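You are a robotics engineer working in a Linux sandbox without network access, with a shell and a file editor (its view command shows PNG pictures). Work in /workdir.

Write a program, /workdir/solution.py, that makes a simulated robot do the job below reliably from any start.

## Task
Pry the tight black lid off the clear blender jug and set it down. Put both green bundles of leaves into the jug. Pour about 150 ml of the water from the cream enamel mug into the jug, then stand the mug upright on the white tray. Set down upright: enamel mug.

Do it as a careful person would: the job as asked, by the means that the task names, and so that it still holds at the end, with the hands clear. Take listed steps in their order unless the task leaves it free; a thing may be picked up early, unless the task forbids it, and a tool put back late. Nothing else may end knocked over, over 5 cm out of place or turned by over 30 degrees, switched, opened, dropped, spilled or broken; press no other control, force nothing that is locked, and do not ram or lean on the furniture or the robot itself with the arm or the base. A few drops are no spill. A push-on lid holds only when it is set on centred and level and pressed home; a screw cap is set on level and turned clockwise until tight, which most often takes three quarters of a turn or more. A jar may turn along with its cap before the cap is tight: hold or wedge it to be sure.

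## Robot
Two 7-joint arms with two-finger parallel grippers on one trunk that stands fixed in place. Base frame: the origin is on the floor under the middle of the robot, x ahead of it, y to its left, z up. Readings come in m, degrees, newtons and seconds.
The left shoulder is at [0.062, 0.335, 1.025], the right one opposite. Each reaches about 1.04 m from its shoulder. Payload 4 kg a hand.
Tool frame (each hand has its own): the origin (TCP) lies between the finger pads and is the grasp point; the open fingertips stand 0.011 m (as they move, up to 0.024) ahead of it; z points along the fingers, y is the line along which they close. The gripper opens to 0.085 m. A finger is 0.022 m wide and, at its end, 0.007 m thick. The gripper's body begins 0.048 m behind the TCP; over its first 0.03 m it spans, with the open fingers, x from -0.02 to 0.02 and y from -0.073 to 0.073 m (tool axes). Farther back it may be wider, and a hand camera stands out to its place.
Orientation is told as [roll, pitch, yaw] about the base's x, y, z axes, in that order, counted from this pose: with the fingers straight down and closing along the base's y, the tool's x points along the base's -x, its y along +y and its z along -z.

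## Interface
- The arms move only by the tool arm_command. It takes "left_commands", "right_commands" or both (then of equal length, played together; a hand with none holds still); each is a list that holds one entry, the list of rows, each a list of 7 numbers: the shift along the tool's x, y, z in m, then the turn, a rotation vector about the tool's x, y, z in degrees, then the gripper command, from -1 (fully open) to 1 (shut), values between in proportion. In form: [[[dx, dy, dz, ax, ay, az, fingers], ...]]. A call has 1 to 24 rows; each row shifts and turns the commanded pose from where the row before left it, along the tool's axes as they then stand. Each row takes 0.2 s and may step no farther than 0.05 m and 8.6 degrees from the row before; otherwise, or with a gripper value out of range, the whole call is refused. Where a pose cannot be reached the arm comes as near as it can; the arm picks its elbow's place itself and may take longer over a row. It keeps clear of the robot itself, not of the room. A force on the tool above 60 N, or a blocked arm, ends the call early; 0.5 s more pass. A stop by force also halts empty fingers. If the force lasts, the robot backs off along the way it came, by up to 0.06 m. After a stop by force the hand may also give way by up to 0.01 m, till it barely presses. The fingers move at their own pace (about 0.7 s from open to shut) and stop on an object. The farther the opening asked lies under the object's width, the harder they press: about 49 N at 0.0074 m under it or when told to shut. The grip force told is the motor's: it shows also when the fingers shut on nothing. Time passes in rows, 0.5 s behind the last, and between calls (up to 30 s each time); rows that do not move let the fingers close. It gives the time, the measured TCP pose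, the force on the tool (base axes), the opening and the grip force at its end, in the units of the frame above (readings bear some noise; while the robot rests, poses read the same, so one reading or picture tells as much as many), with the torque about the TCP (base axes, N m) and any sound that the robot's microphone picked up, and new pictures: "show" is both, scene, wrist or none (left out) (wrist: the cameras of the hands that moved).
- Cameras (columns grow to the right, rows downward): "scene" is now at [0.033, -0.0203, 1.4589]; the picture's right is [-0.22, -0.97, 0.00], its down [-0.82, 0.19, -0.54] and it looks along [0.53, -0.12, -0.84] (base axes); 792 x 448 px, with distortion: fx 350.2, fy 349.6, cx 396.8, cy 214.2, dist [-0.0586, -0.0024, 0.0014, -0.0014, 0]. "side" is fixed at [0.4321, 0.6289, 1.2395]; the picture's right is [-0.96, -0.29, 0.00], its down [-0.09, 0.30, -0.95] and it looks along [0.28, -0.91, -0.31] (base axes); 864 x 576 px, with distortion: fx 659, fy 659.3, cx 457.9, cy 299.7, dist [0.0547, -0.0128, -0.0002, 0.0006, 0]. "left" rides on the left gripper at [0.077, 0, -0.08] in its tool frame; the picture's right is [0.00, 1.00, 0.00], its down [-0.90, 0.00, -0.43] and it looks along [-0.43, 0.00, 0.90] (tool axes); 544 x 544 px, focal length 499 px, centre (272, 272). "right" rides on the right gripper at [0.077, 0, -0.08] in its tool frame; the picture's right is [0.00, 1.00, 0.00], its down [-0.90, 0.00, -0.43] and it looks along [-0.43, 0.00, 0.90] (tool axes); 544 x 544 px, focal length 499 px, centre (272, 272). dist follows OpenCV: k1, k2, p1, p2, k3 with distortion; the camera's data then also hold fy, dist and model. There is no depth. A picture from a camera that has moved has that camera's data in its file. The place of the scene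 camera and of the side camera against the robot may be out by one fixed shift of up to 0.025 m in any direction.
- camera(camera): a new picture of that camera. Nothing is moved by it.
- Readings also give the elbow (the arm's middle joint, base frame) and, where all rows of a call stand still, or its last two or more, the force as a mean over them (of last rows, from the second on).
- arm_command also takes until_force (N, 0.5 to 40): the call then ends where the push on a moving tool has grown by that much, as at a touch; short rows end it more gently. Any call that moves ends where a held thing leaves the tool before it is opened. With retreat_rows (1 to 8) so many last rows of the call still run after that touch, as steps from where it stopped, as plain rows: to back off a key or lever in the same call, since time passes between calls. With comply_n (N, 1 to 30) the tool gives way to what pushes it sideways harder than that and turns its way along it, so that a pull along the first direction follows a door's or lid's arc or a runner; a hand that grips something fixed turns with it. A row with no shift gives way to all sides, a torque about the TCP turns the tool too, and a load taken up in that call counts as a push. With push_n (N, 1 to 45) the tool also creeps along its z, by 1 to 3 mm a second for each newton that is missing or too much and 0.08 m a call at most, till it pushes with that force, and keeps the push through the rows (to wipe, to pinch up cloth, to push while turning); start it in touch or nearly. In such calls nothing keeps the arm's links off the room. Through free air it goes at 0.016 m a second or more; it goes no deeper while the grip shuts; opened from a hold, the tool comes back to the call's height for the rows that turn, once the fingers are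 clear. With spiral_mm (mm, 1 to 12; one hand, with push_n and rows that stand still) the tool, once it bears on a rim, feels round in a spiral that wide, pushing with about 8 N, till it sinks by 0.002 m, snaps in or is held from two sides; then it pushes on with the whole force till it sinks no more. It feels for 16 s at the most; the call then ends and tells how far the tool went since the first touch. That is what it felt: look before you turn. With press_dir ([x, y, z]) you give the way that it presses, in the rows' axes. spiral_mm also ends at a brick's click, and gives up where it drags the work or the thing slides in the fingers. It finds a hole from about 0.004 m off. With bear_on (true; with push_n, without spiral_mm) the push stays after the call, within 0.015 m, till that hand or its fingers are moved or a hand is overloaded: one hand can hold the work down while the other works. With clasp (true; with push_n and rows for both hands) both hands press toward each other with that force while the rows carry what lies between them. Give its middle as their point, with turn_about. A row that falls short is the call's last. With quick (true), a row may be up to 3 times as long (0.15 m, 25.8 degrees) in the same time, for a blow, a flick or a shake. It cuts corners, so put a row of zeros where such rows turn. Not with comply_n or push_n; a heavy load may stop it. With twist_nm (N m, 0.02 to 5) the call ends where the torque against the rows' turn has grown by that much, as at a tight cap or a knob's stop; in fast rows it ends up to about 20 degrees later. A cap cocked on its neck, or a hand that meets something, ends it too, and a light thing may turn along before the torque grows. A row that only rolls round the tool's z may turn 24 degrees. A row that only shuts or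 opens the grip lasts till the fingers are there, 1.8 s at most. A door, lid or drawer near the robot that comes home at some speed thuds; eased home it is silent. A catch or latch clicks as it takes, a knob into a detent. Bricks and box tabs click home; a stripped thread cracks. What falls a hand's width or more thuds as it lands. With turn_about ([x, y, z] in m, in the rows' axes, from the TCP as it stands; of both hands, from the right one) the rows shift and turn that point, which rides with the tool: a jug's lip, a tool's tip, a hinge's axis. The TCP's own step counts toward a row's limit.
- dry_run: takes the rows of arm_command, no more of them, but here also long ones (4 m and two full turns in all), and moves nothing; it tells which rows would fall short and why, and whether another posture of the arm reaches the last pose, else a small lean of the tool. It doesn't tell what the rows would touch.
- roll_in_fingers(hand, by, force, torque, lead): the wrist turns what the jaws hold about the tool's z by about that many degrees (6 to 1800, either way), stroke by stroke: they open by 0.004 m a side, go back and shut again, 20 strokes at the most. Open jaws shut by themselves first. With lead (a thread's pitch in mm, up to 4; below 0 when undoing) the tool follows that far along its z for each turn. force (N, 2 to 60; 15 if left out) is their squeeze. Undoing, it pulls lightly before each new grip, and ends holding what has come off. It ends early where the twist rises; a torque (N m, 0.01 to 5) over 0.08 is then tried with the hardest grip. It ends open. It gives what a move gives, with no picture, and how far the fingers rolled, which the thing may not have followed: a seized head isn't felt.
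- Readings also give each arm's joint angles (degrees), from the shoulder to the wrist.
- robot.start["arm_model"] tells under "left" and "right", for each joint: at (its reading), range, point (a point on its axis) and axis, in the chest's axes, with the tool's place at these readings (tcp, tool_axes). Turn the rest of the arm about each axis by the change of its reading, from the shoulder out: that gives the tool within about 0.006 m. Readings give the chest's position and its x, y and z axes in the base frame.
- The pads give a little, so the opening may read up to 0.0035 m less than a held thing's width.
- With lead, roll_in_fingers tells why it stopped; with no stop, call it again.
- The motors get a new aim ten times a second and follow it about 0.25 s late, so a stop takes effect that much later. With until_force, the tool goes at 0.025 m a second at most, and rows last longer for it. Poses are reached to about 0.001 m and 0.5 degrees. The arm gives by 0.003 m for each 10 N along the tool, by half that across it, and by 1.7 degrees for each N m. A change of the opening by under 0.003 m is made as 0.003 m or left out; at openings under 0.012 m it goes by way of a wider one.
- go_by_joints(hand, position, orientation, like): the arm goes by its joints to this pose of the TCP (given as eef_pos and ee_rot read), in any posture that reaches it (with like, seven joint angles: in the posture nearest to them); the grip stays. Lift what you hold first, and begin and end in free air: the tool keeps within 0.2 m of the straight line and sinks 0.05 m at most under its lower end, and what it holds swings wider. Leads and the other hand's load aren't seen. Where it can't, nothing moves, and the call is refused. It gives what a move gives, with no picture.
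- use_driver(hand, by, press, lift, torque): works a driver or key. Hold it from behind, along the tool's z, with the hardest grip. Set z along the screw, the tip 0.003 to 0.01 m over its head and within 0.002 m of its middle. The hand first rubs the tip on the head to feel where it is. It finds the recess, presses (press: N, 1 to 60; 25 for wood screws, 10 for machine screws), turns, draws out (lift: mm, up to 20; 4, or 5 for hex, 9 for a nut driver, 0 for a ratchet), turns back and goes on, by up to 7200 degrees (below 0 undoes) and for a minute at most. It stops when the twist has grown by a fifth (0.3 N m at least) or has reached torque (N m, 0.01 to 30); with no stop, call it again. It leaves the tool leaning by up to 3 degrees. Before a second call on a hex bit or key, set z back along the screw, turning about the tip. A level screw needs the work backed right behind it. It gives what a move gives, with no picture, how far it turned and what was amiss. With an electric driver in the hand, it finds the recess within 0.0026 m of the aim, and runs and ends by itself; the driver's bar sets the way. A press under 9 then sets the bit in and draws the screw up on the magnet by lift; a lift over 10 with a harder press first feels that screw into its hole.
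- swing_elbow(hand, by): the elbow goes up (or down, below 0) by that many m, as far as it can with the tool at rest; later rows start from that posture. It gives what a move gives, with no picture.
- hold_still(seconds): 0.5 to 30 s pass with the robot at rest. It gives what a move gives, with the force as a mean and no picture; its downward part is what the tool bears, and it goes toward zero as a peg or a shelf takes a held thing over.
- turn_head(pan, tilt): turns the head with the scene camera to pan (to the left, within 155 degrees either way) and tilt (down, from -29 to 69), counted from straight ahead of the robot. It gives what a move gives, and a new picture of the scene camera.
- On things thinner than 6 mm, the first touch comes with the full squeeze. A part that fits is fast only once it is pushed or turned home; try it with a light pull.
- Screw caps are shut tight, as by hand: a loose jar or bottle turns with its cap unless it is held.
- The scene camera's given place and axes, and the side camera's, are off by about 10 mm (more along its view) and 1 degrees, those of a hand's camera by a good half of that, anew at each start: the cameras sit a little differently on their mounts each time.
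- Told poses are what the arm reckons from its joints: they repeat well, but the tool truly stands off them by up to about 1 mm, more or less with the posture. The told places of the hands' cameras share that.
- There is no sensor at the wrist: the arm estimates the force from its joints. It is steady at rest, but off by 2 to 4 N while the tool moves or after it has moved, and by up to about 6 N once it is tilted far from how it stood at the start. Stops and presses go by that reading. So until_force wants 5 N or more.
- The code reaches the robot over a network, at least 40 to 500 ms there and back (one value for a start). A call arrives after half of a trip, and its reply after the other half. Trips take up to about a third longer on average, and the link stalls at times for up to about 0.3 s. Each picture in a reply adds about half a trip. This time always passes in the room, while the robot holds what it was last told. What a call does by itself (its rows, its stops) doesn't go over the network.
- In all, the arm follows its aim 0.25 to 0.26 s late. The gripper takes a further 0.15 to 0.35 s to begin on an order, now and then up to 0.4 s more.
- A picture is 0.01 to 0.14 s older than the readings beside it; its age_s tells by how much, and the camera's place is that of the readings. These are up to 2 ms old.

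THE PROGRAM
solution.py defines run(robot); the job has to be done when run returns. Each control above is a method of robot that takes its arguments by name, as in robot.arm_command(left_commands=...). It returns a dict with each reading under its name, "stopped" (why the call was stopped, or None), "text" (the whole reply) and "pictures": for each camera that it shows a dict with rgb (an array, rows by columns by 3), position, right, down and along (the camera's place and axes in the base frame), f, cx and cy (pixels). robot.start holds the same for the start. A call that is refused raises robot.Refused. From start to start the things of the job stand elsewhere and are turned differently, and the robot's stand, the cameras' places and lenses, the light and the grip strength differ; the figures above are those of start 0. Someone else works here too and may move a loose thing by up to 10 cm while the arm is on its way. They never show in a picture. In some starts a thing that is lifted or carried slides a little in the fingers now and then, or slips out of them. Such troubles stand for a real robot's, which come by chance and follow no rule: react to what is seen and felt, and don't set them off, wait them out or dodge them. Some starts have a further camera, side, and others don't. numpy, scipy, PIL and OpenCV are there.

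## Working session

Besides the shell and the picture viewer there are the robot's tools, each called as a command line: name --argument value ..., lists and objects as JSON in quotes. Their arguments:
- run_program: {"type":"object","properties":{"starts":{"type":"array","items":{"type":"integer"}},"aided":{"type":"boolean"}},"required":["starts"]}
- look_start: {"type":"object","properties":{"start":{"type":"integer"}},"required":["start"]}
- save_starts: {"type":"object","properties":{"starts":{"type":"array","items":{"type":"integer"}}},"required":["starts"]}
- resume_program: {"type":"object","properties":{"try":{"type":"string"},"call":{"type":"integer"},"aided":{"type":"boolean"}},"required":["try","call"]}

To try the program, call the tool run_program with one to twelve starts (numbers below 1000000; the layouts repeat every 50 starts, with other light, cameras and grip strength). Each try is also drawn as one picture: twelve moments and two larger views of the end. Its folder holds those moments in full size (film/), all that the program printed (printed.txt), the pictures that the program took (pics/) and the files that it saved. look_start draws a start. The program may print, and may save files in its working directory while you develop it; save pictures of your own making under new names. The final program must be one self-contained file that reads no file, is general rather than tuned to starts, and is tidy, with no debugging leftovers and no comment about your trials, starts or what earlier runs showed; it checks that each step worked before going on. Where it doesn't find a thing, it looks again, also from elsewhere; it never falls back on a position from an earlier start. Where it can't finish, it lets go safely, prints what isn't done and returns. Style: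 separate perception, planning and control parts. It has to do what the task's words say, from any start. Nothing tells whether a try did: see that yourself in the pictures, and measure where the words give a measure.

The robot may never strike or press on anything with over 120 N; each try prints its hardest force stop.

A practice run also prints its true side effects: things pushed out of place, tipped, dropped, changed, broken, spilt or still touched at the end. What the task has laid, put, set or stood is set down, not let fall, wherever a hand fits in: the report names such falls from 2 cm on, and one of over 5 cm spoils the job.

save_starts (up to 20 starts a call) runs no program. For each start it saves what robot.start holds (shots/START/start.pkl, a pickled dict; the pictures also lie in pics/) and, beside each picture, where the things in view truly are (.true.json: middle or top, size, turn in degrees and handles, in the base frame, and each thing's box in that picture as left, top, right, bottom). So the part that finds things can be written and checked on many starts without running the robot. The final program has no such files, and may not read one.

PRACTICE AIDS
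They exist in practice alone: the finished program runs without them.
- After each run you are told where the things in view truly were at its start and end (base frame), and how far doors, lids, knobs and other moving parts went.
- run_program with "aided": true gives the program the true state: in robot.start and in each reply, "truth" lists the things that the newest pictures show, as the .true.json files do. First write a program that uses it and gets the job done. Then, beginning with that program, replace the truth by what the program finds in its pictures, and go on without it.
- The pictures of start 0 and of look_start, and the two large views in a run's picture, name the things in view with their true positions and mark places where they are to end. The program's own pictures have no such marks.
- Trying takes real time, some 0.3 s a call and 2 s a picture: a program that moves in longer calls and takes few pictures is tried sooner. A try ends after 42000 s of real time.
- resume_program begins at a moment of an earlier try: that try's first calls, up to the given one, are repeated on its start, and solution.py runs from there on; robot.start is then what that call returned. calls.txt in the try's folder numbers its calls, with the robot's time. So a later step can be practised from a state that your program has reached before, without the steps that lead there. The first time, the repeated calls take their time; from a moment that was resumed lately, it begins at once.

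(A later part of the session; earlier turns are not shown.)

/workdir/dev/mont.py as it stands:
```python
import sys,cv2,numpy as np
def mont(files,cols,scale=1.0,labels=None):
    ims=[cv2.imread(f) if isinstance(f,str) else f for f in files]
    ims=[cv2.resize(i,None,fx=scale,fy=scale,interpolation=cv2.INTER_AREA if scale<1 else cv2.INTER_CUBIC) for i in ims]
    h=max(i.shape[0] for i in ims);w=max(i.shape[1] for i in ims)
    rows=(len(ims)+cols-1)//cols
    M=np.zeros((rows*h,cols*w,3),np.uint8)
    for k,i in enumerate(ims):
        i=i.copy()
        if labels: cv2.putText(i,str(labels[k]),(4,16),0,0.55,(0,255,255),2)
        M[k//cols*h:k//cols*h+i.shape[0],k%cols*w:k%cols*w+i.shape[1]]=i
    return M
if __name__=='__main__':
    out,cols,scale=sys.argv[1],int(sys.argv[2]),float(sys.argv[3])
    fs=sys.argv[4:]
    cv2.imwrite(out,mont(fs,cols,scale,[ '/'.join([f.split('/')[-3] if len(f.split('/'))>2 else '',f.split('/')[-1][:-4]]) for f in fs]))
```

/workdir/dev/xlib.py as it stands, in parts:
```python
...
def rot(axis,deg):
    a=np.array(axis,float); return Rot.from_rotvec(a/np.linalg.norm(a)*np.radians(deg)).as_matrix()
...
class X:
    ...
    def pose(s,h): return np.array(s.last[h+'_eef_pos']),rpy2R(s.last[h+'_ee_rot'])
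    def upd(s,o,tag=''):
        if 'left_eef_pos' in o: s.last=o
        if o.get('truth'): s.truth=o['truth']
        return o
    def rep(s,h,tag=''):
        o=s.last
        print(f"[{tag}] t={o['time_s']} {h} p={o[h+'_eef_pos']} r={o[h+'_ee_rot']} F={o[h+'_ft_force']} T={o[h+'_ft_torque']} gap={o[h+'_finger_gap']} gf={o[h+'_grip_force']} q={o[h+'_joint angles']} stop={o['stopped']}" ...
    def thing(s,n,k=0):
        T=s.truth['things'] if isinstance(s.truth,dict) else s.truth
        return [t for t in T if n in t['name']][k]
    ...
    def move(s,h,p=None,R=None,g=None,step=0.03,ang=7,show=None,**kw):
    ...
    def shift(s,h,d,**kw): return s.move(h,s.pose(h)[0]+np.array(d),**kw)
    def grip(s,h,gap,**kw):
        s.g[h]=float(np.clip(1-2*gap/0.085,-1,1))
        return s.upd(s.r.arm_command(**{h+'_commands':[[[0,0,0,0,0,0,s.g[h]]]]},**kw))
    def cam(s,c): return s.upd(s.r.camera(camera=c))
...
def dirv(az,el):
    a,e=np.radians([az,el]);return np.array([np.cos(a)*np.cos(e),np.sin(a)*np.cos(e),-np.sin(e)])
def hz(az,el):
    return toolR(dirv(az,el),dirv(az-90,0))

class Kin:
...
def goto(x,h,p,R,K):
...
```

resume_program --try "008_start9" --call 58 --aided true

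```text
start 9: the program ran to its end; ended at 156 s after 37 calls; force stops 0; side effects: pandan bundle broken; picture: runs/010_start9/film.png
truly, at the start (base frame, m): blender jug middle [0.635, -0.24, 0.853], turned 61.0 degrees; pandan bundle middle [0.673, 0.232, 0.787], turned -172.0 degrees; pandan bundle middle [0.678, 0.172, 0.783], turned -164.0 degrees; enamel cup middle [0.582, 0.41, 0.805], turned 94.0 degrees; draining tray top [0.691, 0.096, 0.764], turned -172.0 degrees; blender lid middle [0.623, -0.261, 0.963], turned 61.0 degrees; pandan tea box middle [0.655, -0.515, 1.197], turned 0.0 degrees; blender rotor middle [0.623, -0.261, 0.783], turned to 0.0 degrees (shut 0.0, open 360.0)
truly, at the end (base frame, m): blender jug middle [0.635, -0.24, 0.853], turned 64.0 degrees; pandan bundle middle [0.624, -0.26, 0.913], turned 149.0 degrees; pandan bundle middle [0.62, -0.257, 0.842], turned 169.0 degrees; enamel cup middle [0.582, 0.41, 0.805], turned 94.0 degrees; draining tray top [0.691, 0.096, 0.764], turned -172.0 degrees; pandan tea box middle [0.655, -0.515, 1.197], turned 0.0 degrees; draining tray middle [0.691, 0.096, 0.768], turned -172.0 degrees; oven door middle [0.608, -0.696, 0.981], turned to 0.0 degrees (shut 0.0, open 88.0); blender lid middle [0.623, -0.41, 0.778], turned 66.0 degrees
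truly, parts that move: blender rotor turns from 0 (shut) to 360 (open) degrees: 0 at the start, -23.2 to 0 on the way, -23.2 at the end; oven door turns from 0 (shut) to 88 (open) degrees: 0 at the start, 0 to 0 on the way, 0 at the end; sideboard top drawer slides from 0 (shut) to 280 (open) mm: 0 at the start, 0 to 0 on the way, 0 at the end; waffle maker socket switch turns from -7 (shut) to 7 (open) degrees: -7 at the start, -7 to -7 on the way, -7 at the end; oven socket switch turns from -7 (shut) to 7 (open) degrees: 7 at the start, 7 to 7 on the way, 7 at the end; waffle maker lid turns from 0 (shut) to 95 (open) degrees: -0 at the start, -0 to -0 on the way, -0 at the end
25, 0.3, -0.06] gap=0.0581 gf=0.1 q=[58.1, 53.2, 50.8, 126.6, 11.6, -29.1, -57.0] stop=None
[at] t=122.6 left p=[0.6147, 0.2239, 0.79] r=[-0.2, 49.9, -172.5] F=[-1.4, 1.4, 1.3] T=[-0.29, 0.28, -0.01] gap=0.0581 gf=0.0 q=[56.7, 59.7, 48.3, 126.6, 8.2, -34.5, -57.6] stop=None
[grip] t=124.8 left p=[0.615, 0.224, 0.7908] r=[0.1, 50.1, -172.3] F=[-2.5, 1.0, 4.4] T=[-0.28, 0.27, 0.01] gap=0.0388 gf=34.0 q=[56.6, 59.6, 48.3, 126.7, 8.2, -34.9, -57.6] stop=None
[lifted] t=126.2 left p=[0.6152, 0.2233, 0.89] r=[0.0, 49.9, -172.4] F=[0.7, 1.3, -0.2] T=[-0.31, 0.28, 0.02] gap=0.0388 gf=24.9 q=[59.7, 42.3, 52.9, 125.8, 15.9, -20.3, -53.6] stop=None
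    [('er jug', [0.635, -0.24, 0.853], 0), ('bundle', [0.675, 0.23, 0.886], 17), ('bundle', [0.619, -0.259, 0.842], 124)] None
[mid] t=129.3 left p=[0.6208, -0.0502, 1.0987] r=[-0.2, 39.7, 155.2] F=[-2.0, 1.0, -0.7] T=[-0.24, -0.16, -0.1] gap=0.0388 gf=24.9 q=[39.9, 24.8, 3.1, 77.9, 11.0, 38.9, -19.0] stop=None
[rolled] t=132.7 left p=[0.6216, -0.0504, 1.1002] r=[-4.0, -39.9, -18.2] F=[-1.0, 0.5, 0.6] T=[-0.03, 0.1, 0.04] gap=0.0388 gf=25.3 q=[9.1, 33.2, -51.0, 76.8, 53.7, 50.6, 128.6] stop=None
[over] t=134.7 left p=[0.605, -0.2532, 1.099] r=[-0.1, -40.0, -25.0] F=[-0.9, 0.8, 1.7] T=[0.1, 0.31, -0.13] gap=0.0388 gf=24.9 q=[41.5, 51.2, -42.8, 38.9, 59.8, 67.9, 134.4] stop=None
    [('er jug', [0.635, -0.24, 0.853], 0), ('bundle', [0.609, -0.254, 1.039], 91), ('bundle', [0.619, -0.259, 0.842], 124)] None
[in] t=136.6 left p=[0.6074, -0.2511, 1.0303] r=[-0.2, -40.0, -25.0] F=[-2.3, 1.8, 0.9] T=[-0.31, 0.04, -0.12] gap=0.0388 gf=24.6 q=[38.5, 52.4, -41.9, 50.5, 63.5, 59.3, 125.6] stop=None
[in] t=138.7 left p=[0.6072, -0.2518, 0.9893] r=[0.3, -39.9, -25.3] F=[-0.7, -0.1, 2.2] T=[-0.01, 0.31, 0.08] gap=0.034 gf=6.4 q=[38.4, 53.8, -39.7, 54.9, 65.5, 55.1, 121.2] stop=stopped in row 2 (left hand): the held thing left the tool; the commanded pose is now the measured one
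    [('er jug', [0.635, -0.24, 0.853], 0), ('bundle', [0.621, -0.258, 0.929], 111), ('bundle', [0.62, -0.257, 0.842], 123)] None
[rel] t=140.2 left p=[0.6073, -0.2517, 0.9892] r=[0.3, -39.9, -25.3] F=[-0.6, 0.4, 2.8] T=[-0.03, 0.38, 0.06] gap=0.0425 gf=0.0 q=[38.4, 53.8, -39.7, 54.9, 65.5, 55.1, 121.2] stop=None
    [('er jug', [0.635, -0.24, 0.853], 0), ('bundle', [0.624, -0.26, 0.913], 118), ('bundle', [0.62, -0.257, 0.842], 123)] None
    [('er jug', [0.635, -0.24, 0.853], 0), ('bundle', [0.624, -0.26, 0.913], 118), ('bundle', [0.62, -0.257, 0.842], 123)] None
```

```bash
cd /workdir; cut -c1-300 runs/010_start9/printed.txt | head -18; ls runs/010_start9/pics/*.png | tr '\n' ' '; python3 dev/mont.py dev/m1.jpg 4 0.55 $(ls runs/010_start9/pics/*.png | grep -v scene)
```

```text
{'name': 'blender jug', 'centre': [0.635, -0.24, 0.853], 'size': [0.165, 0.112, 0.185], 'yaw': 64.0, 'tilt': 0, 'foot_top_z': [0.76, 0.945]}
[] t=90.7 left p=[0.5987, 0.0494, 1.1003] r=[0.0, 49.9, -163.9] F=[-0.2, 1.2, 0.1] T=[-0.16, 0.34, -0.06] gap=0.0391 gf=15.2 q=[92.2, 46.5, 86.9, 88.1, -22.1, 43.9, -32.5] stop=None
[mid] t=93.0 left p=[0.6207, -0.0491, 1.1] r=[-0.1, 40.3, 154.8] F=[-0.9, 0.6, 0.9] T=[-0.08, 0.24, -0.04] gap=0.0391 gf=15.7 q=[68.0, 29.5, 50.2, 80.0, -29.6, 40.9, 11.0] stop=None
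[rolled] t=96.5 left p=[0.6201, -0.0491, 1.099] r=[4.3, -39.9, -31.5] F=[-0.3, 0.1, 1.3] T=[-0.12, 0.29, 0.05] gap=0.0391 gf=15.4 q=[79.9, 48.8, 92.1, 80.3, -69.8, 63.2, -142.4] stop=None
[over] t=99.3 left p=[0.6373, -0.2206, 1.0948] r=[0.6, -40.1, -26.4] F=[-1.0, 2.6, 0.4] T=[-0.32, 0.2, -0.36] gap=0.0388 gf=15.0 q=[71.3, 66.5, 107.6, 45.0, -87.3, 78.6, -175.4] stop=None
    [('er jug', [0.635, -0.24, 0.853], 0), ('bundle', [0.673, 0.232, 0.787], 17), ('bundle', [0.643, -0.224, 1.038], 85)] None
[in] t=100.4 left p=[0.6355, -0.2261, 1.088] r=[1.2, -39.9, -27.3] F=[-1.0, 0.8, 0.3] T=[-0.15, 0.09, -0.02] gap=0.0388 gf=15.4 q=[71.9, 65.7, 103.5, 44.8, -83.3, 76.4, -175.4] stop=None
[in] t=105.1 left p=[0.6401, -0.2538, 0.9898] r=[0.6, -40.0, -25.9] F=[-0.6, 1.0, 0.7] T=[-0.12, 0.21, -0.03] gap=0.0388 gf=15.5 q=[74.5, 74.4, 101.6, 50.5, -87.3, 68.8, -175.8] stop=None
    [('er jug', [0.635, -0.24, 0.853], 0), ('bundle', [0.673, 0.232, 0.787], 17), ('bundle', [0.645, -0.257, 0.933], 85)] None
[rel] t=106.6 left p=[0.6401, -0.2537, 0.9903] r=[0.0, -40.3, -25.5] F=[-0.5, 1.2, 1.2] T=[-0.18, 0.27, -0.06] gap=0.0469 gf=0.0 q=[74.7, 74.3, 101.4, 51.2, -87.6, 68.4, -175.4] stop=None
    [('er jug', [0.635, -0.24, 0.853], 0), ('bundle', [0.673, 0.232, 0.787], 17), ('bundle', [0.619, -0.259, 0.842], 124)] None
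    [('er jug', [0.635, -0.24, 0.853], 0), ('bundle', [0.673, 0.232, 0.787], 17), ('bundle', [0.619, -0.259, 0.842], 124)] None
{'name': 'pandan bundle', 'centre': [0.673, 0.232, 0.787], 'size': [0.15, 0.05, 0.05], 'yaw': -172.0, 'tilt': 17, 'foot_top_z': [0.754, 0.82]}
[above] t=121.1 left p=[0.6163, 0.2243, 0.8299] r=[-0.1, 50.0, -171.9] F=[-0.3, 0.9, 1.4] T=[-0.25, 0.3, -0.06] gap=0.0581 gf=0.1 q=[58.1, 53.2, 50.8, 126.6, 11.6, -29.1, -57.0] stop=None
[at] t=122.6 left p=[0.6147, 0.2239, 0.79] r=[-0.2, 49.9, -172.5] F=[-1.4, 1.4, 1.3] T=[-0.29, 0.28, -0.01] gap=0.0581 gf=0.0 q=[56.7, 59.7, 48.3, 126.6, 8.2, -34.5, -57.6] stop=None
[grip] t=124.8 left p=[0.615, 0.224, 0.7908] r=[0.1, 50.1, -172.3] F=[-2.5, 1.0, 4.4] T=[-0.28, 0.27, 0.01] gap=0.0388 gf=34.0 q=[56.6, 59.6, 48.3, 126.7, 8.2, -34.9, -57.6] stop=None
[lifted] t=126.2 left p=[0.6152, 0.2233, 0.89] r=[0.0, 49.9, -172.4] F=[0.7, 1.3, -0.2] T=[-0.31, 0.28, 0.02] gap=0.0388 gf=24.9 q=[59.7, 42.3, 52.9, 125.8, 15.9, -20.3, -53.6] stop=None
    [('er jug', [0.635, -0.24, 0.853], 0), ('bundle', [0.675, 0.23, 0.886], 17), ('bundle', [0.619, -0.259, 0.842], 124)] None
runs/010_start9/pics/078_scene.png runs/010_start9/pics/082_left.png runs/010_start9/pics/083_side.png runs/010_start9/pics/085_left.png runs/010_start9/pics/087_side.png runs/010_start9/pics/088_left.png runs/010_start9/pics/090_left.png runs/010_start9/pics/091_side.png runs/010_start9/pics/096_scene.png runs/010_start9/pics/098_left.png runs/010_start9/pics/099_left.png runs/010_start9/pics/102_left.png runs/010_start9/pics/106_left.png runs/010_start9/pics/107_side.png runs/010_start9/pics/109_left.png runs/010_start9/pics/110_side.png runs/010_start9/pics/111_left.png runs/010_start9/pics/114_left.png runs/010_start9/pics/115_side.png runs/010_start9/pics/120_right.png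 
```

View /workdir/dev/m1.jpg

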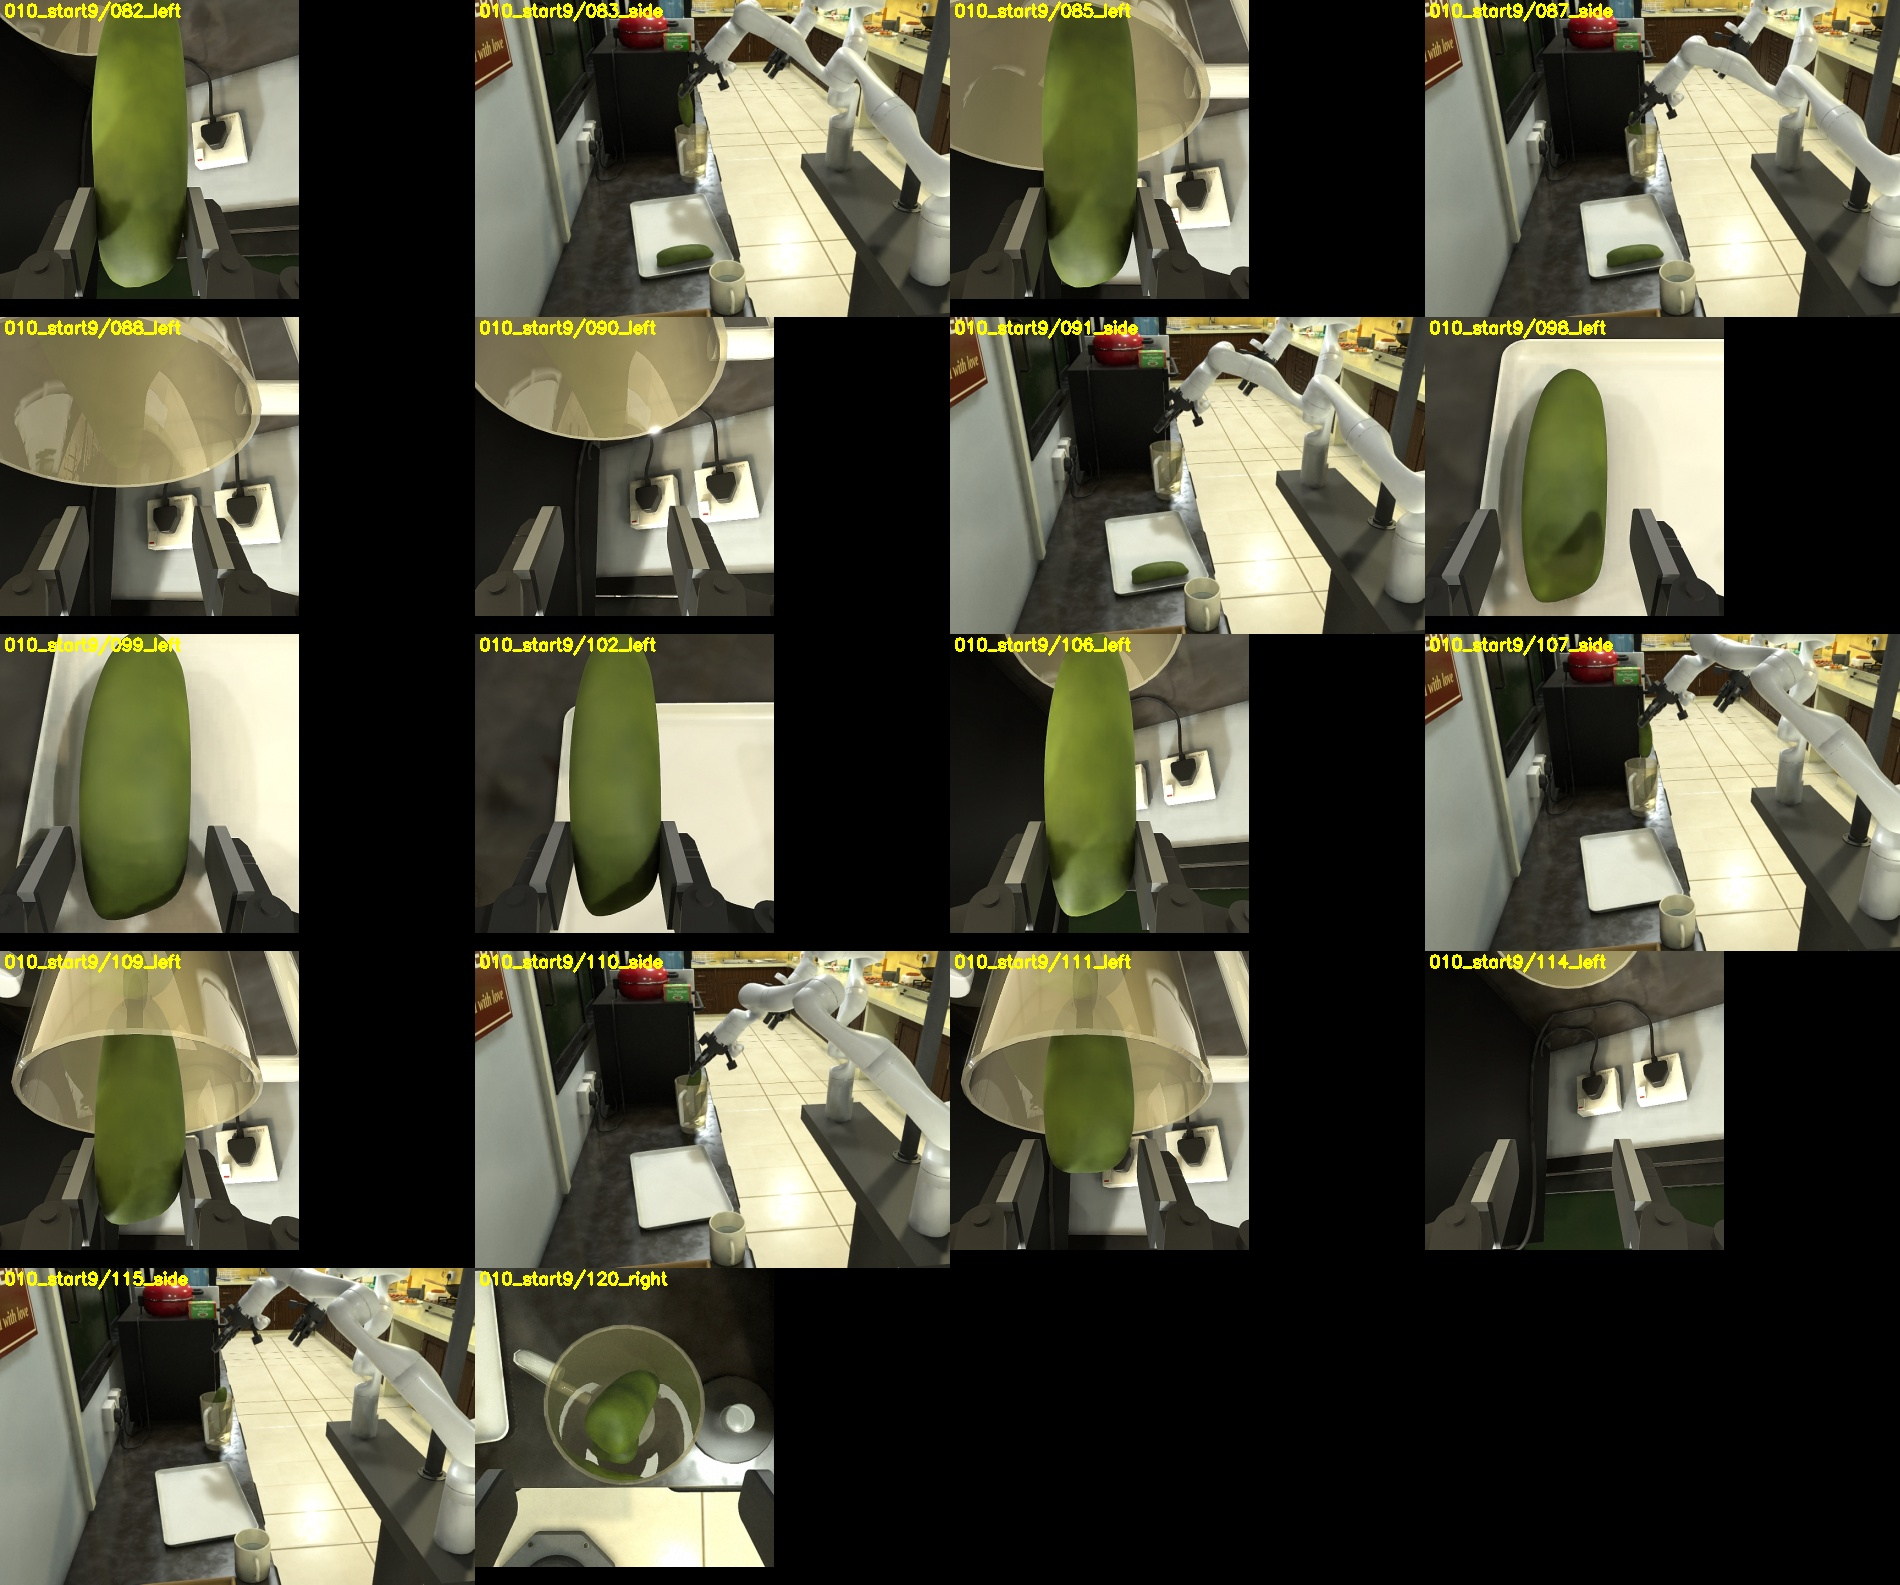

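```bash
cd /workdir; tail -3 runs/010_start9/calls.txt
cat > dev/e9.py <<'EOF'
def run(robot):
    x=X(robot);K={h:Kin(robot,h) for h in('left','right')}
    x.cam('scene')
    j=x.thing('jug');J=np.array(j['centre'])-0.0235*dirv(j['yaw'],0);J[2]=0;print(j)
    m=x.thing('cup');M=np.array(m['centre'])-0.014*dirv(m['yaw'],0);M[2]=0.76;print(m)
    x.move('right',[0.3,-0.55,1.1],hz(-20,55))
    goto(x,'left',M+[-0.04,-0.03,0.24],hz(40,50),K);x.grip('left',0.085,show='wrist')
    R=hz(40,15);G=M+[0,0,0.052]
    x.move('left',G-R[:,2]*0.09+[0,0,0.02],R,show='wrist');x.rep('left','pre')
    x.move('left',G-R[:,2]*0.05,R,show='wrist');x.rep('left','pre')
    x.move('left',G,R,until_force=6,show='wrist');x.rep('left','at');print(x.thing('cup'))
    x.grip('left',0.072,show='wrist');x.rep('left','grip');print(x.thing('cup'))
    x.shift('left',[0,0,0.05],step=0.015,show='wrist');x.rep('left','lift');print(x.thing('cup'))
    x.shift('left',[0,0,0.17],step=0.02)
    az=-47;R2=hz(az,15);d=dirv(az-90,0)
    lip=J-d*0.025+[0,0,1.0]
    off=-d*0.04+np.array([0,0,-0.038])
    x.move('left',lip+off+[0,0,0.03]-d*0.02,R2,step=0.02,ang=4,show='wrist');x.rep('left','over');print(x.thing('cup'))
    ax=np.cross([0,0,1],d)
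    for t in (15,30,40,45,50,55,60,65,70):
        Q=rot(ax,t)
        x.move('left',lip+Q@off+np.array([0,0,0.03])*max(0,1-t/45),Q@R2,ang=2.5)
        x.upd(robot.hold_still(seconds=1.5));x.cam('left');x.rep('left',f'tilt{t}');print(x.last.get('left_mean force'),x.last.get('heard'),x.thing('cup'))
        if t in(45,55,65):x.cam('side')
    for t in (50,25,0):
        Q=rot(ax,t)
        x.move('left',lip+Q@off+np.array([0,0,0.03])*max(0,1-t/45),Q@R2,ang=5)
    x.upd(robot.hold_still(seconds=1.5));x.cam('left');x.rep('left','up')
    P=np.array([0.70,0.08,0.764+0.052]);R3=hz(-20,15)
    x.move('left',P+[0,0,0.2],R3,step=0.02);x.move('left',P+[0,0,0.015],R3,step=0.02)
    x.move('left',P-[0,0,0.006],R3,until_force=6,step=0.003,show='wrist');x.rep('left','down');print(x.thing('cup'))
    x.grip('left',0.085);x.move('left',P-R3[:,2]*0.09,R3,step=0.015,show='wrist');x.shift('left',[-0.05,0.1,0.2]);print(x.thing('cup'))
    # rim pinch
    for th,az in((-90,0),):
        R=hz(az,60);G=J+dirv(th,0)*0.0545+[0,0,0.933]
        x.move('right',G+[-0.03,0,0.12],R,g=1-2*0.022/0.085,show='wrist');x.rep('right','pre')
        x.move('right',G-R[:,2]*0.045,R,show='wrist')
        x.move('right',G,R,until_force=6,show='wrist');x.rep('right','at')
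        x.grip('right',0,show='wrist');x.rep('right','grip');print(x.thing('jug'))
        x.shift('right',[0,0,0.012],step=0.004,show='wrist');x.rep('right','lift');print(x.thing('jug'))
        p,Ra=x.pose('right');Q=rot([0,0,1],30);c=J+[0,0,p[2]]
        x.move('right',c+Q@(p-c)+[0.12,0,0],Q@Ra,step=0.012,ang=3,show='wrist');x.rep('right','moved');print(x.thing('jug'));x.cam('side')
        x.move('right',p,Ra,step=0.012,ang=3,show='wrist');x.rep('right','back');print(x.thing('jug'))
        x.shift('right',[0,0,-0.012],step=0.003);x.rep('right','down')
        x.grip('right',0.022);x.shift('right',-Ra[:,2]*0.08,show='wrist');print(x.thing('jug'))
EOF
cat dev/xlib.py dev/e9.py > solution.py
```

```text
93 150.5 s arm_command
94 153.4 s arm_command
95 156.2 s arm_command
```

resume_program --try "010_start9" --call 95 --aided true

```text
start 9: the program ran to its end; ended at 272 s after 64 calls; force stops 0; side effects: pandan bundle broken; spilled 45 ml or g; blender jug was pushed out of place; something was spilt; picture: runs/011_start9/film.png
truly, at the start (base frame, m): blender jug middle [0.635, -0.24, 0.853], turned 61.0 degrees; pandan bundle middle [0.673, 0.232, 0.787], turned -172.0 degrees; pandan bundle middle [0.678, 0.172, 0.783], turned -164.0 degrees; enamel cup middle [0.582, 0.41, 0.805], turned 94.0 degrees; draining tray top [0.691, 0.096, 0.764], turned -172.0 degrees; blender lid middle [0.623, -0.261, 0.963], turned 61.0 degrees; pandan tea box middle [0.655, -0.515, 1.197], turned 0.0 degrees; blender rotor middle [0.623, -0.261, 0.783], turned to 0.0 degrees (shut 0.0, open 360.0)
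truly, at the end (base frame, m): blender jug middle [0.742, -0.285, 0.853], turned 120.0 degrees; pandan bundle middle [0.775, -0.314, 0.887], turned -105.0 degrees; pandan bundle middle [0.737, -0.302, 0.847], turned -135.0 degrees; enamel cup middle [0.713, 0.087, 0.809], turned 33.0 degrees; draining tray top [0.691, 0.096, 0.764], turned -172.0 degrees; blender lid middle [0.627, -0.415, 0.778], turned 62.0 degrees; pandan tea box middle [0.655, -0.515, 1.197], turned 0.0 degrees; draining tray middle [0.691, 0.096, 0.768], turned -172.0 degrees; waffle maker cord middle [0.898, -0.419, 0.942]; oven door middle [0.608, -0.696, 0.981], turned to 0.0 degrees (shut 0.0, open 88.0); oven plug middle [0.968, -0.37, 0.901], turned -90.0 degrees; waffle maker socket switch middle [0.97, -0.281, 0.926], turned to -7.0 degrees (shut -7.0, open 7.0); waffle maker plug middle [0.968, -0.25, 0.901], turned -90.0 degrees; oven socket switch middle [0.97, -0.401, 0.926], turned to 7.0 degrees (shut -7.0, open 7.0); waffle maker middle [0.775, -0.63, 1.204], turned -90.0 degrees; oven cord middle [0.94, -0.403, 0.796]
truly, parts that move: blender rotor turns from 0 (shut) to 360 (open) degrees: 0 at the start, -23.2 to 0 on the way, -10.1 at the end; oven door turns from 0 (shut) to 88 (open) degrees: 0 at the start, 0 to 0 on the way, 0 at the end; waffle maker socket switch turns from -7 (shut) to 7 (open) degrees: -7 at the start, -7 to -7 on the way, -7 at the end; oven socket switch turns from -7 (shut) to 7 (open) degrees: 7 at the start, 7 to 7 on the way, 7 at the end; sideboard top drawer slides from 0 (shut) to 280 (open) mm: 0 at the start, 0 to 0 on the way, 0 at the end; waffle maker lid turns from 0 (shut) to 95 (open) degrees: -0 at the start, -0 to -0 on the way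, -0 at the end; far sideboard door turns from 0 (shut) to 92 (open) degrees: 0 at the start, 0 to 0 on the way, 0 at the end
7, -57.2] stop=stopped in row 7 (left hand): the force on the tool changed by as much as was asked; the commanded pose now lies on the row's line, as far along as the tool got
{'name': 'enamel cup', 'centre': [0.713, 0.087, 0.809], 'size': [0.108, 0.08, 0.09], 'yaw': 33.0, 'tilt': 0, 'foot_top_z': [0.764, 0.854]}
{'name': 'enamel cup', 'centre': [0.713, 0.087, 0.809], 'size': [0.108, 0.08, 0.09], 'yaw': 33.0, 'tilt': 0, 'foot_top_z': [0.764, 0.854]}
[pre] t=252.8 right p=[0.594, -0.3166, 1.0524] r=[0.3, 29.8, 180.0] F=[1.9, -0.7, 0.3] T=[-0.05, 0.25, -0.07] gap=0.0224 gf=0.1 q=[124.9, -33.8, 93.5, 101.1, -123.7, -56.9, 133.1] stop=None
[at] t=257.3 right p=[0.6236, -0.315, 0.9337] r=[-0.2, 30.0, 179.7] F=[-0.1, 0.2, 3.1] T=[-0.07, 0.41, 0.03] gap=0.0224 gf=0.1 q=[135.8, -41.9, 110.6, 108.6, -105.6, -43.9, 118.0] stop=None
[grip] t=258.8 right p=[0.6245, -0.3152, 0.9328] r=[0.3, 29.9, -180.0] F=[1.0, -0.2, 1.3] T=[-0.31, 0.18, -0.05] gap=0.0 gf=33.5 q=[136.3, -41.9, 110.9, 108.4, -105.4, -44.2, 117.9] stop=None
{'name': 'blender jug', 'centre': [0.61, -0.274, 0.853], 'size': [0.165, 0.112, 0.185], 'yaw': 73.0, 'tilt': 0, 'foot_top_z': [0.76, 0.945]}
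[lift] t=260.3 right p=[0.624, -0.3152, 0.9453] r=[0.3, 30.0, -180.0] F=[1.8, 1.9, 1.0] T=[-0.5, 0.31, -0.11] gap=0.0 gf=33.5 q=[135.4, -41.2, 109.1, 107.6, -107.4, -45.6, 119.7] stop=None
{'name': 'blender jug', 'centre': [0.61, -0.274, 0.853], 'size': [0.165, 0.112, 0.185], 'yaw': 73.0, 'tilt': 0, 'foot_top_z': [0.76, 0.945]}
[moved] t=264.4 right p=[0.771, -0.3084, 0.9453] r=[0.3, 30.1, -150.3] F=[0.3, -1.0, -0.6] T=[-0.05, 0.1, -0.07] gap=0.0 gf=33.1 q=[142.3, -70.1, 90.4, 71.1, -106.2, -66.0, 174.8] stop=None
{'name': 'blender jug', 'centre': [0.729, -0.291, 0.853], 'size': [0.165, 0.112, 0.185], 'yaw': 114.0, 'tilt': 0, 'foot_top_z': [0.76, 0.945]}
[back] t=267.9 right p=[0.6236, -0.3163, 0.9446] r=[-0.1, 30.3, -179.9] F=[0.8, 0.6, -0.1] T=[-0.27, -0.06, -0.2] gap=0.0 gf=33.6 q=[132.2, -52.4, 95.0, 108.0, -97.2, -59.4, 115.1] stop=None
{'name': 'blender jug', 'centre': [0.693, -0.289, 0.859], 'size': [0.165, 0.112, 0.185], 'yaw': 112.0, 'tilt': 21, 'foot_top_z': [0.741, 0.976]}
[down] t=269.6 right p=[0.6241, -0.3156, 0.9326] r=[-0.1, 30.1, -179.9] F=[1.1, 0.4, -0.1] T=[-0.35, 0.04, -0.12] gap=0.0 gf=34.2 q=[132.8, -53.3, 96.2, 108.9, -95.5, -58.7, 113.8] stop=None
{'name': 'blender jug', 'centre': [0.742, -0.285, 0.853], 'size': [0.165, 0.112, 0.185], 'yaw': 120.0, 'tilt': 0, 'foot_top_z': [0.76, 0.945]}
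```

```bash
cd /workdir; cut -c1-220 runs/011_start9/printed.txt | head -38 | sed 's/q=.*//' | sed "s/'size.*'yaw/yaw/"; python3 dev/mont.py dev/m1.jpg 6 0.5 $(ls runs/011_start9/pics/*_left.png)
```

```text
{'name': 'blender jug', 'centre': [0.635, -0.24, 0.853], yaw': 64.0, 'tilt': 0, 'foot_top_z': [0.76, 0.945]}
{'name': 'enamel cup', 'centre': [0.582, 0.41, 0.805], yaw': 94.0, 'tilt': 0, 'foot_top_z': [0.76, 0.85]}
goto [ 21.  13.   6. 115.  53.  39. -94.] 0.0 [22.3, 13.4, 8.2, 115.5, 53.1, 38.5, -93.8]
[pre] t=172.7 left p=[0.5172, 0.3398, 0.8549] r=[1.7, 75.1, -138.3] F=[-0.2, 1.2, 0.9] T=[-0.48, 0.31, 0.15] gap=0.0847 gf=0.0 
[pre] t=173.8 left p=[0.5458, 0.3651, 0.8253] r=[-1.4, 74.9, -141.3] F=[0.1, 2.3, 2.3] T=[-0.58, 0.37, -0.14] gap=0.0847 gf=0.1 
[at] t=176.5 left p=[0.5825, 0.3965, 0.8113] r=[-0.4, 75.2, -140.2] F=[-1.7, 0.9, 1.6] T=[-0.3, 0.35, -0.09] gap=0.0847 gf=0.1 
{'name': 'enamel cup', 'centre': [0.582, 0.41, 0.805], yaw': 94.0, 'tilt': 0, 'foot_top_z': [0.76, 0.85]}
[grip] t=178.5 left p=[0.5824, 0.3961, 0.8114] r=[0.8, 74.9, -139.2] F=[-0.8, 1.1, 1.8] T=[-0.37, 0.23, -0.09] gap=0.0789 gf=46.1 
{'name': 'enamel cup', 'centre': [0.582, 0.41, 0.805], yaw': 93.0, 'tilt': 0, 'foot_top_z': [0.76, 0.85]}
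[lift] t=180.0 left p=[0.5824, 0.396, 0.8622] r=[0.7, 74.9, -139.2] F=[-0.8, 1.7, -3.3] T=[-0.24, 0.05, -0.24] gap=0.0789 gf=46.2 
{'name': 'enamel cup', 'centre': [0.582, 0.41, 0.856], yaw': 93.0, 'tilt': 0, 'foot_top_z': [0.811, 0.901]}
[over] t=190.7 left p=[0.6853, -0.2033, 0.9901] r=[-1.2, 74.9, 131.9] F=[-2.1, 2.3, -1.7] T=[0.13, 0.36, -0.04] gap=0.0789 gf=45.4 
{'name': 'enamel cup', 'centre': [0.7, -0.203, 0.984], yaw': 7.0, 'tilt': 1, 'foot_top_z': [0.939, 1.03]}
[tilt15] t=195.5 left p=[0.6798, -0.2108, 0.9929] r=[-45.0, 69.1, 89.8] F=[-3.0, 1.1, -1.6] T=[0.32, 0.32, 0.16] gap=0.0789 gf=46.0 
[-3.02, 1.14, -1.56] None {'name': 'enamel cup', 'centre': [0.695, -0.209, 0.99], yaw': 5.0, 'tilt': 15, 'foot_top_z': [0.929, 1.051]}
[tilt30] t=199.8 left p=[0.6819, -0.2075, 0.9974] r=[-66.2, 56.6, 70.9] F=[-3.3, 1.1, -1.3] T=[0.22, 0.35, 0.08] gap=0.0789 gf=45.3 
[-3.33, 1.2, -1.25] None {'name': 'enamel cup', 'centre': [0.698, -0.206, 0.998], yaw': 2.0, 'tilt': 30, 'foot_top_z': [0.925, 1.071]}
[tilt40] t=203.7 left p=[0.6837, -0.2069, 1.0001] r=[-72.5, 47.6, 65.8] F=[-2.3, 2.2, -3.7] T=[-0.17, 0.07, -0.13] gap=0.0789 gf=45.9 
[-2.4, 2.18, -3.38] None {'name': 'enamel cup', 'centre': [0.699, -0.206, 1.003], yaw': -1.0, 'tilt': 40, 'foot_top_z': [0.925, 1.081]}
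[tilt45] t=207.0 left p=[0.6828, -0.2068, 1.0011] r=[-75.9, 43.3, 63.4] F=[-3.1, 2.0, -2.1] T=[0.0, 0.52, -0.01] gap=0.0789 gf=46.0 
[-3.13, 1.96, -2.07] None {'name': 'enamel cup', 'centre': [0.698, -0.205, 1.005], yaw': -3.0, 'tilt': 45, 'foot_top_z': [0.926, 1.085]}
[tilt50] t=210.8 left p=[0.6831, -0.2064, 1.0067] r=[-77.7, 38.1, 62.2] F=[-3.4, 2.0, -1.6] T=[-0.04, 0.41, 0.05] gap=0.0789 gf=46.1 
[-3.38, 2.04, -1.67] None {'name': 'enamel cup', 'centre': [0.698, -0.205, 1.012], yaw': -7.0, 'tilt': 50, 'foot_top_z': [0.931, 1.092]}
[tilt55] t=214.2 left p=[0.6829, -0.2073, 1.0102] r=[-79.7, 33.8, 61.4] F=[-2.8, 1.5, -2.3] T=[0.07, 0.4, -0.01] gap=0.0789 gf=45.9 
[-2.72, 1.45, -2.32] None {'name': 'enamel cup', 'centre': [0.698, -0.207, 1.016], yaw': -9.0, 'tilt': 55, 'foot_top_z': [0.935, 1.097]}
[tilt60] t=217.9 left p=[0.6812, -0.2076, 1.0159] r=[-81.3, 28.8, 60.2] F=[-2.2, 1.3, -0.2] T=[0.16, 0.55, 0.11] gap=0.0789 gf=45.6 
[-2.22, 1.31, -0.29] None {'name': 'enamel cup', 'centre': [0.696, -0.207, 1.023], yaw': -13.0, 'tilt': 60, 'foot_top_z': [0.942, 1.104]}
[tilt65] t=221.3 left p=[0.6804, -0.2089, 1.0202] r=[-83.3, 24.0, 59.3] F=[-3.0, 2.1, -1.9] T=[-0.11, 0.36, -0.12] gap=0.0789 gf=45.4 
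[-3.03, 2.04, -1.95] None {'name': 'enamel cup', 'centre': [0.694, -0.209, 1.028], yaw': -18.0, 'tilt': 65, 'foot_top_z': [0.948, 1.108]}
[tilt70] t=225.0 left p=[0.6792, -0.2103, 1.025] r=[-84.7, 19.4, 59.3] F=[-2.0, 1.3, -0.1] T=[0.19, 0.52, -0.05] gap=0.0789 gf=44.7 
[-1.95, 1.31, -0.11] None {'name': 'enamel cup', 'centre': [0.693, -0.211, 1.034], yaw': -22.0, 'tilt': 70, 'foot_top_z': [0.955, 1.113]}
[up] t=232.4 left p=[0.6726, -0.2167, 0.9925] r=[-1.3, 75.1, 131.5] F=[-0.8, 2.9, 4.1] T=[-0.03, 0.46, 0.13] gap=0.0789 gf=45.1 
[down] t=242.0 left p=[0.7003, 0.0798, 0.8151] r=[0.6, 75.0, 160.6] F=[-2.6, 1.8, 1.7] T=[0.12, 0.56, 0.0] gap=0.0789 gf=45.0 
{'name': 'enamel cup', 'centre': [0.713, 0.087, 0.809], yaw': 33.0, 'tilt': 0, 'foot_top_z': [0.764, 0.854]}
{'name': 'enamel cup', 'centre': [0.713, 0.087, 0.809], yaw': 33.0, 'tilt': 0, 'foot_top_z': [0.764, 0.854]}
[pre] t=252.8 right p=[0.594, -0.3166, 1.0524] r=[0.3, 29.8, 180.0] F=[1.9, -0.7, 0.3] T=[-0.05, 0.25, -0.07] gap=0.0224 gf=0.1 
[at] t=257.3 right p=[0.6236, -0.315, 0.9337] r=[-0.2, 30.0, 179.7] F=[-0.1, 0.2, 3.1] T=[-0.07, 0.41, 0.03] gap=0.0224 gf=0.1 
[grip] t=258.8 right p=[0.6245, -0.3152, 0.9328] r=[0.3, 29.9, -180.0] F=[1.0, -0.2, 1.3] T=[-0.31, 0.18, -0.05] gap=0.0 gf=33.5 
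```

View /workdir/dev/m1.jpg

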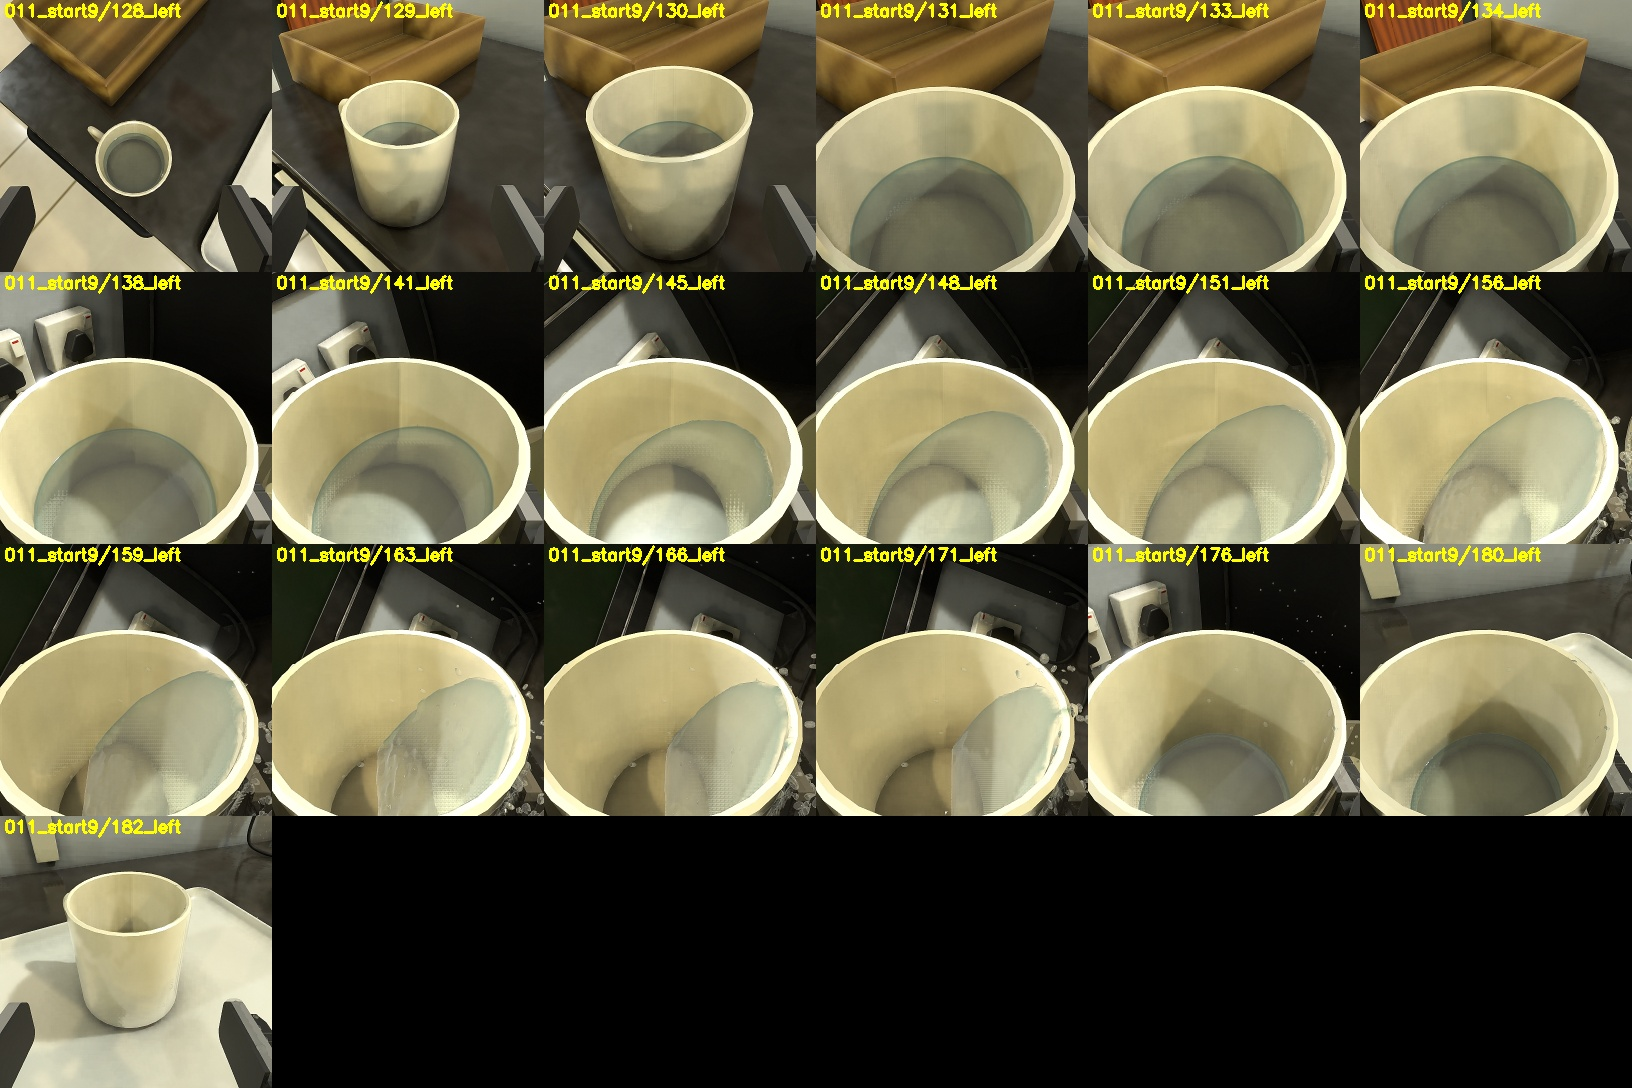

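```bash
cd /workdir; python3 - <<'EOF'
import cv2,glob,sys
sys.path.insert(0,'dev')
from mont import mont
S=[cv2.resize(cv2.imread(f)[60:330,300:570],(544,544),interpolation=cv2.INTER_CUBIC) for f in sorted(glob.glob('runs/011_start9/pics/*_side.png'))]
F=sorted(glob.glob('runs/011_start9/pics/*_right.png'))
cv2.imwrite('dev/m2.jpg',mont(S+F,6,0.5,['side']*len(S)+[f[-13:-4] for f in F]))
EOF
```

```text
(no output)
```

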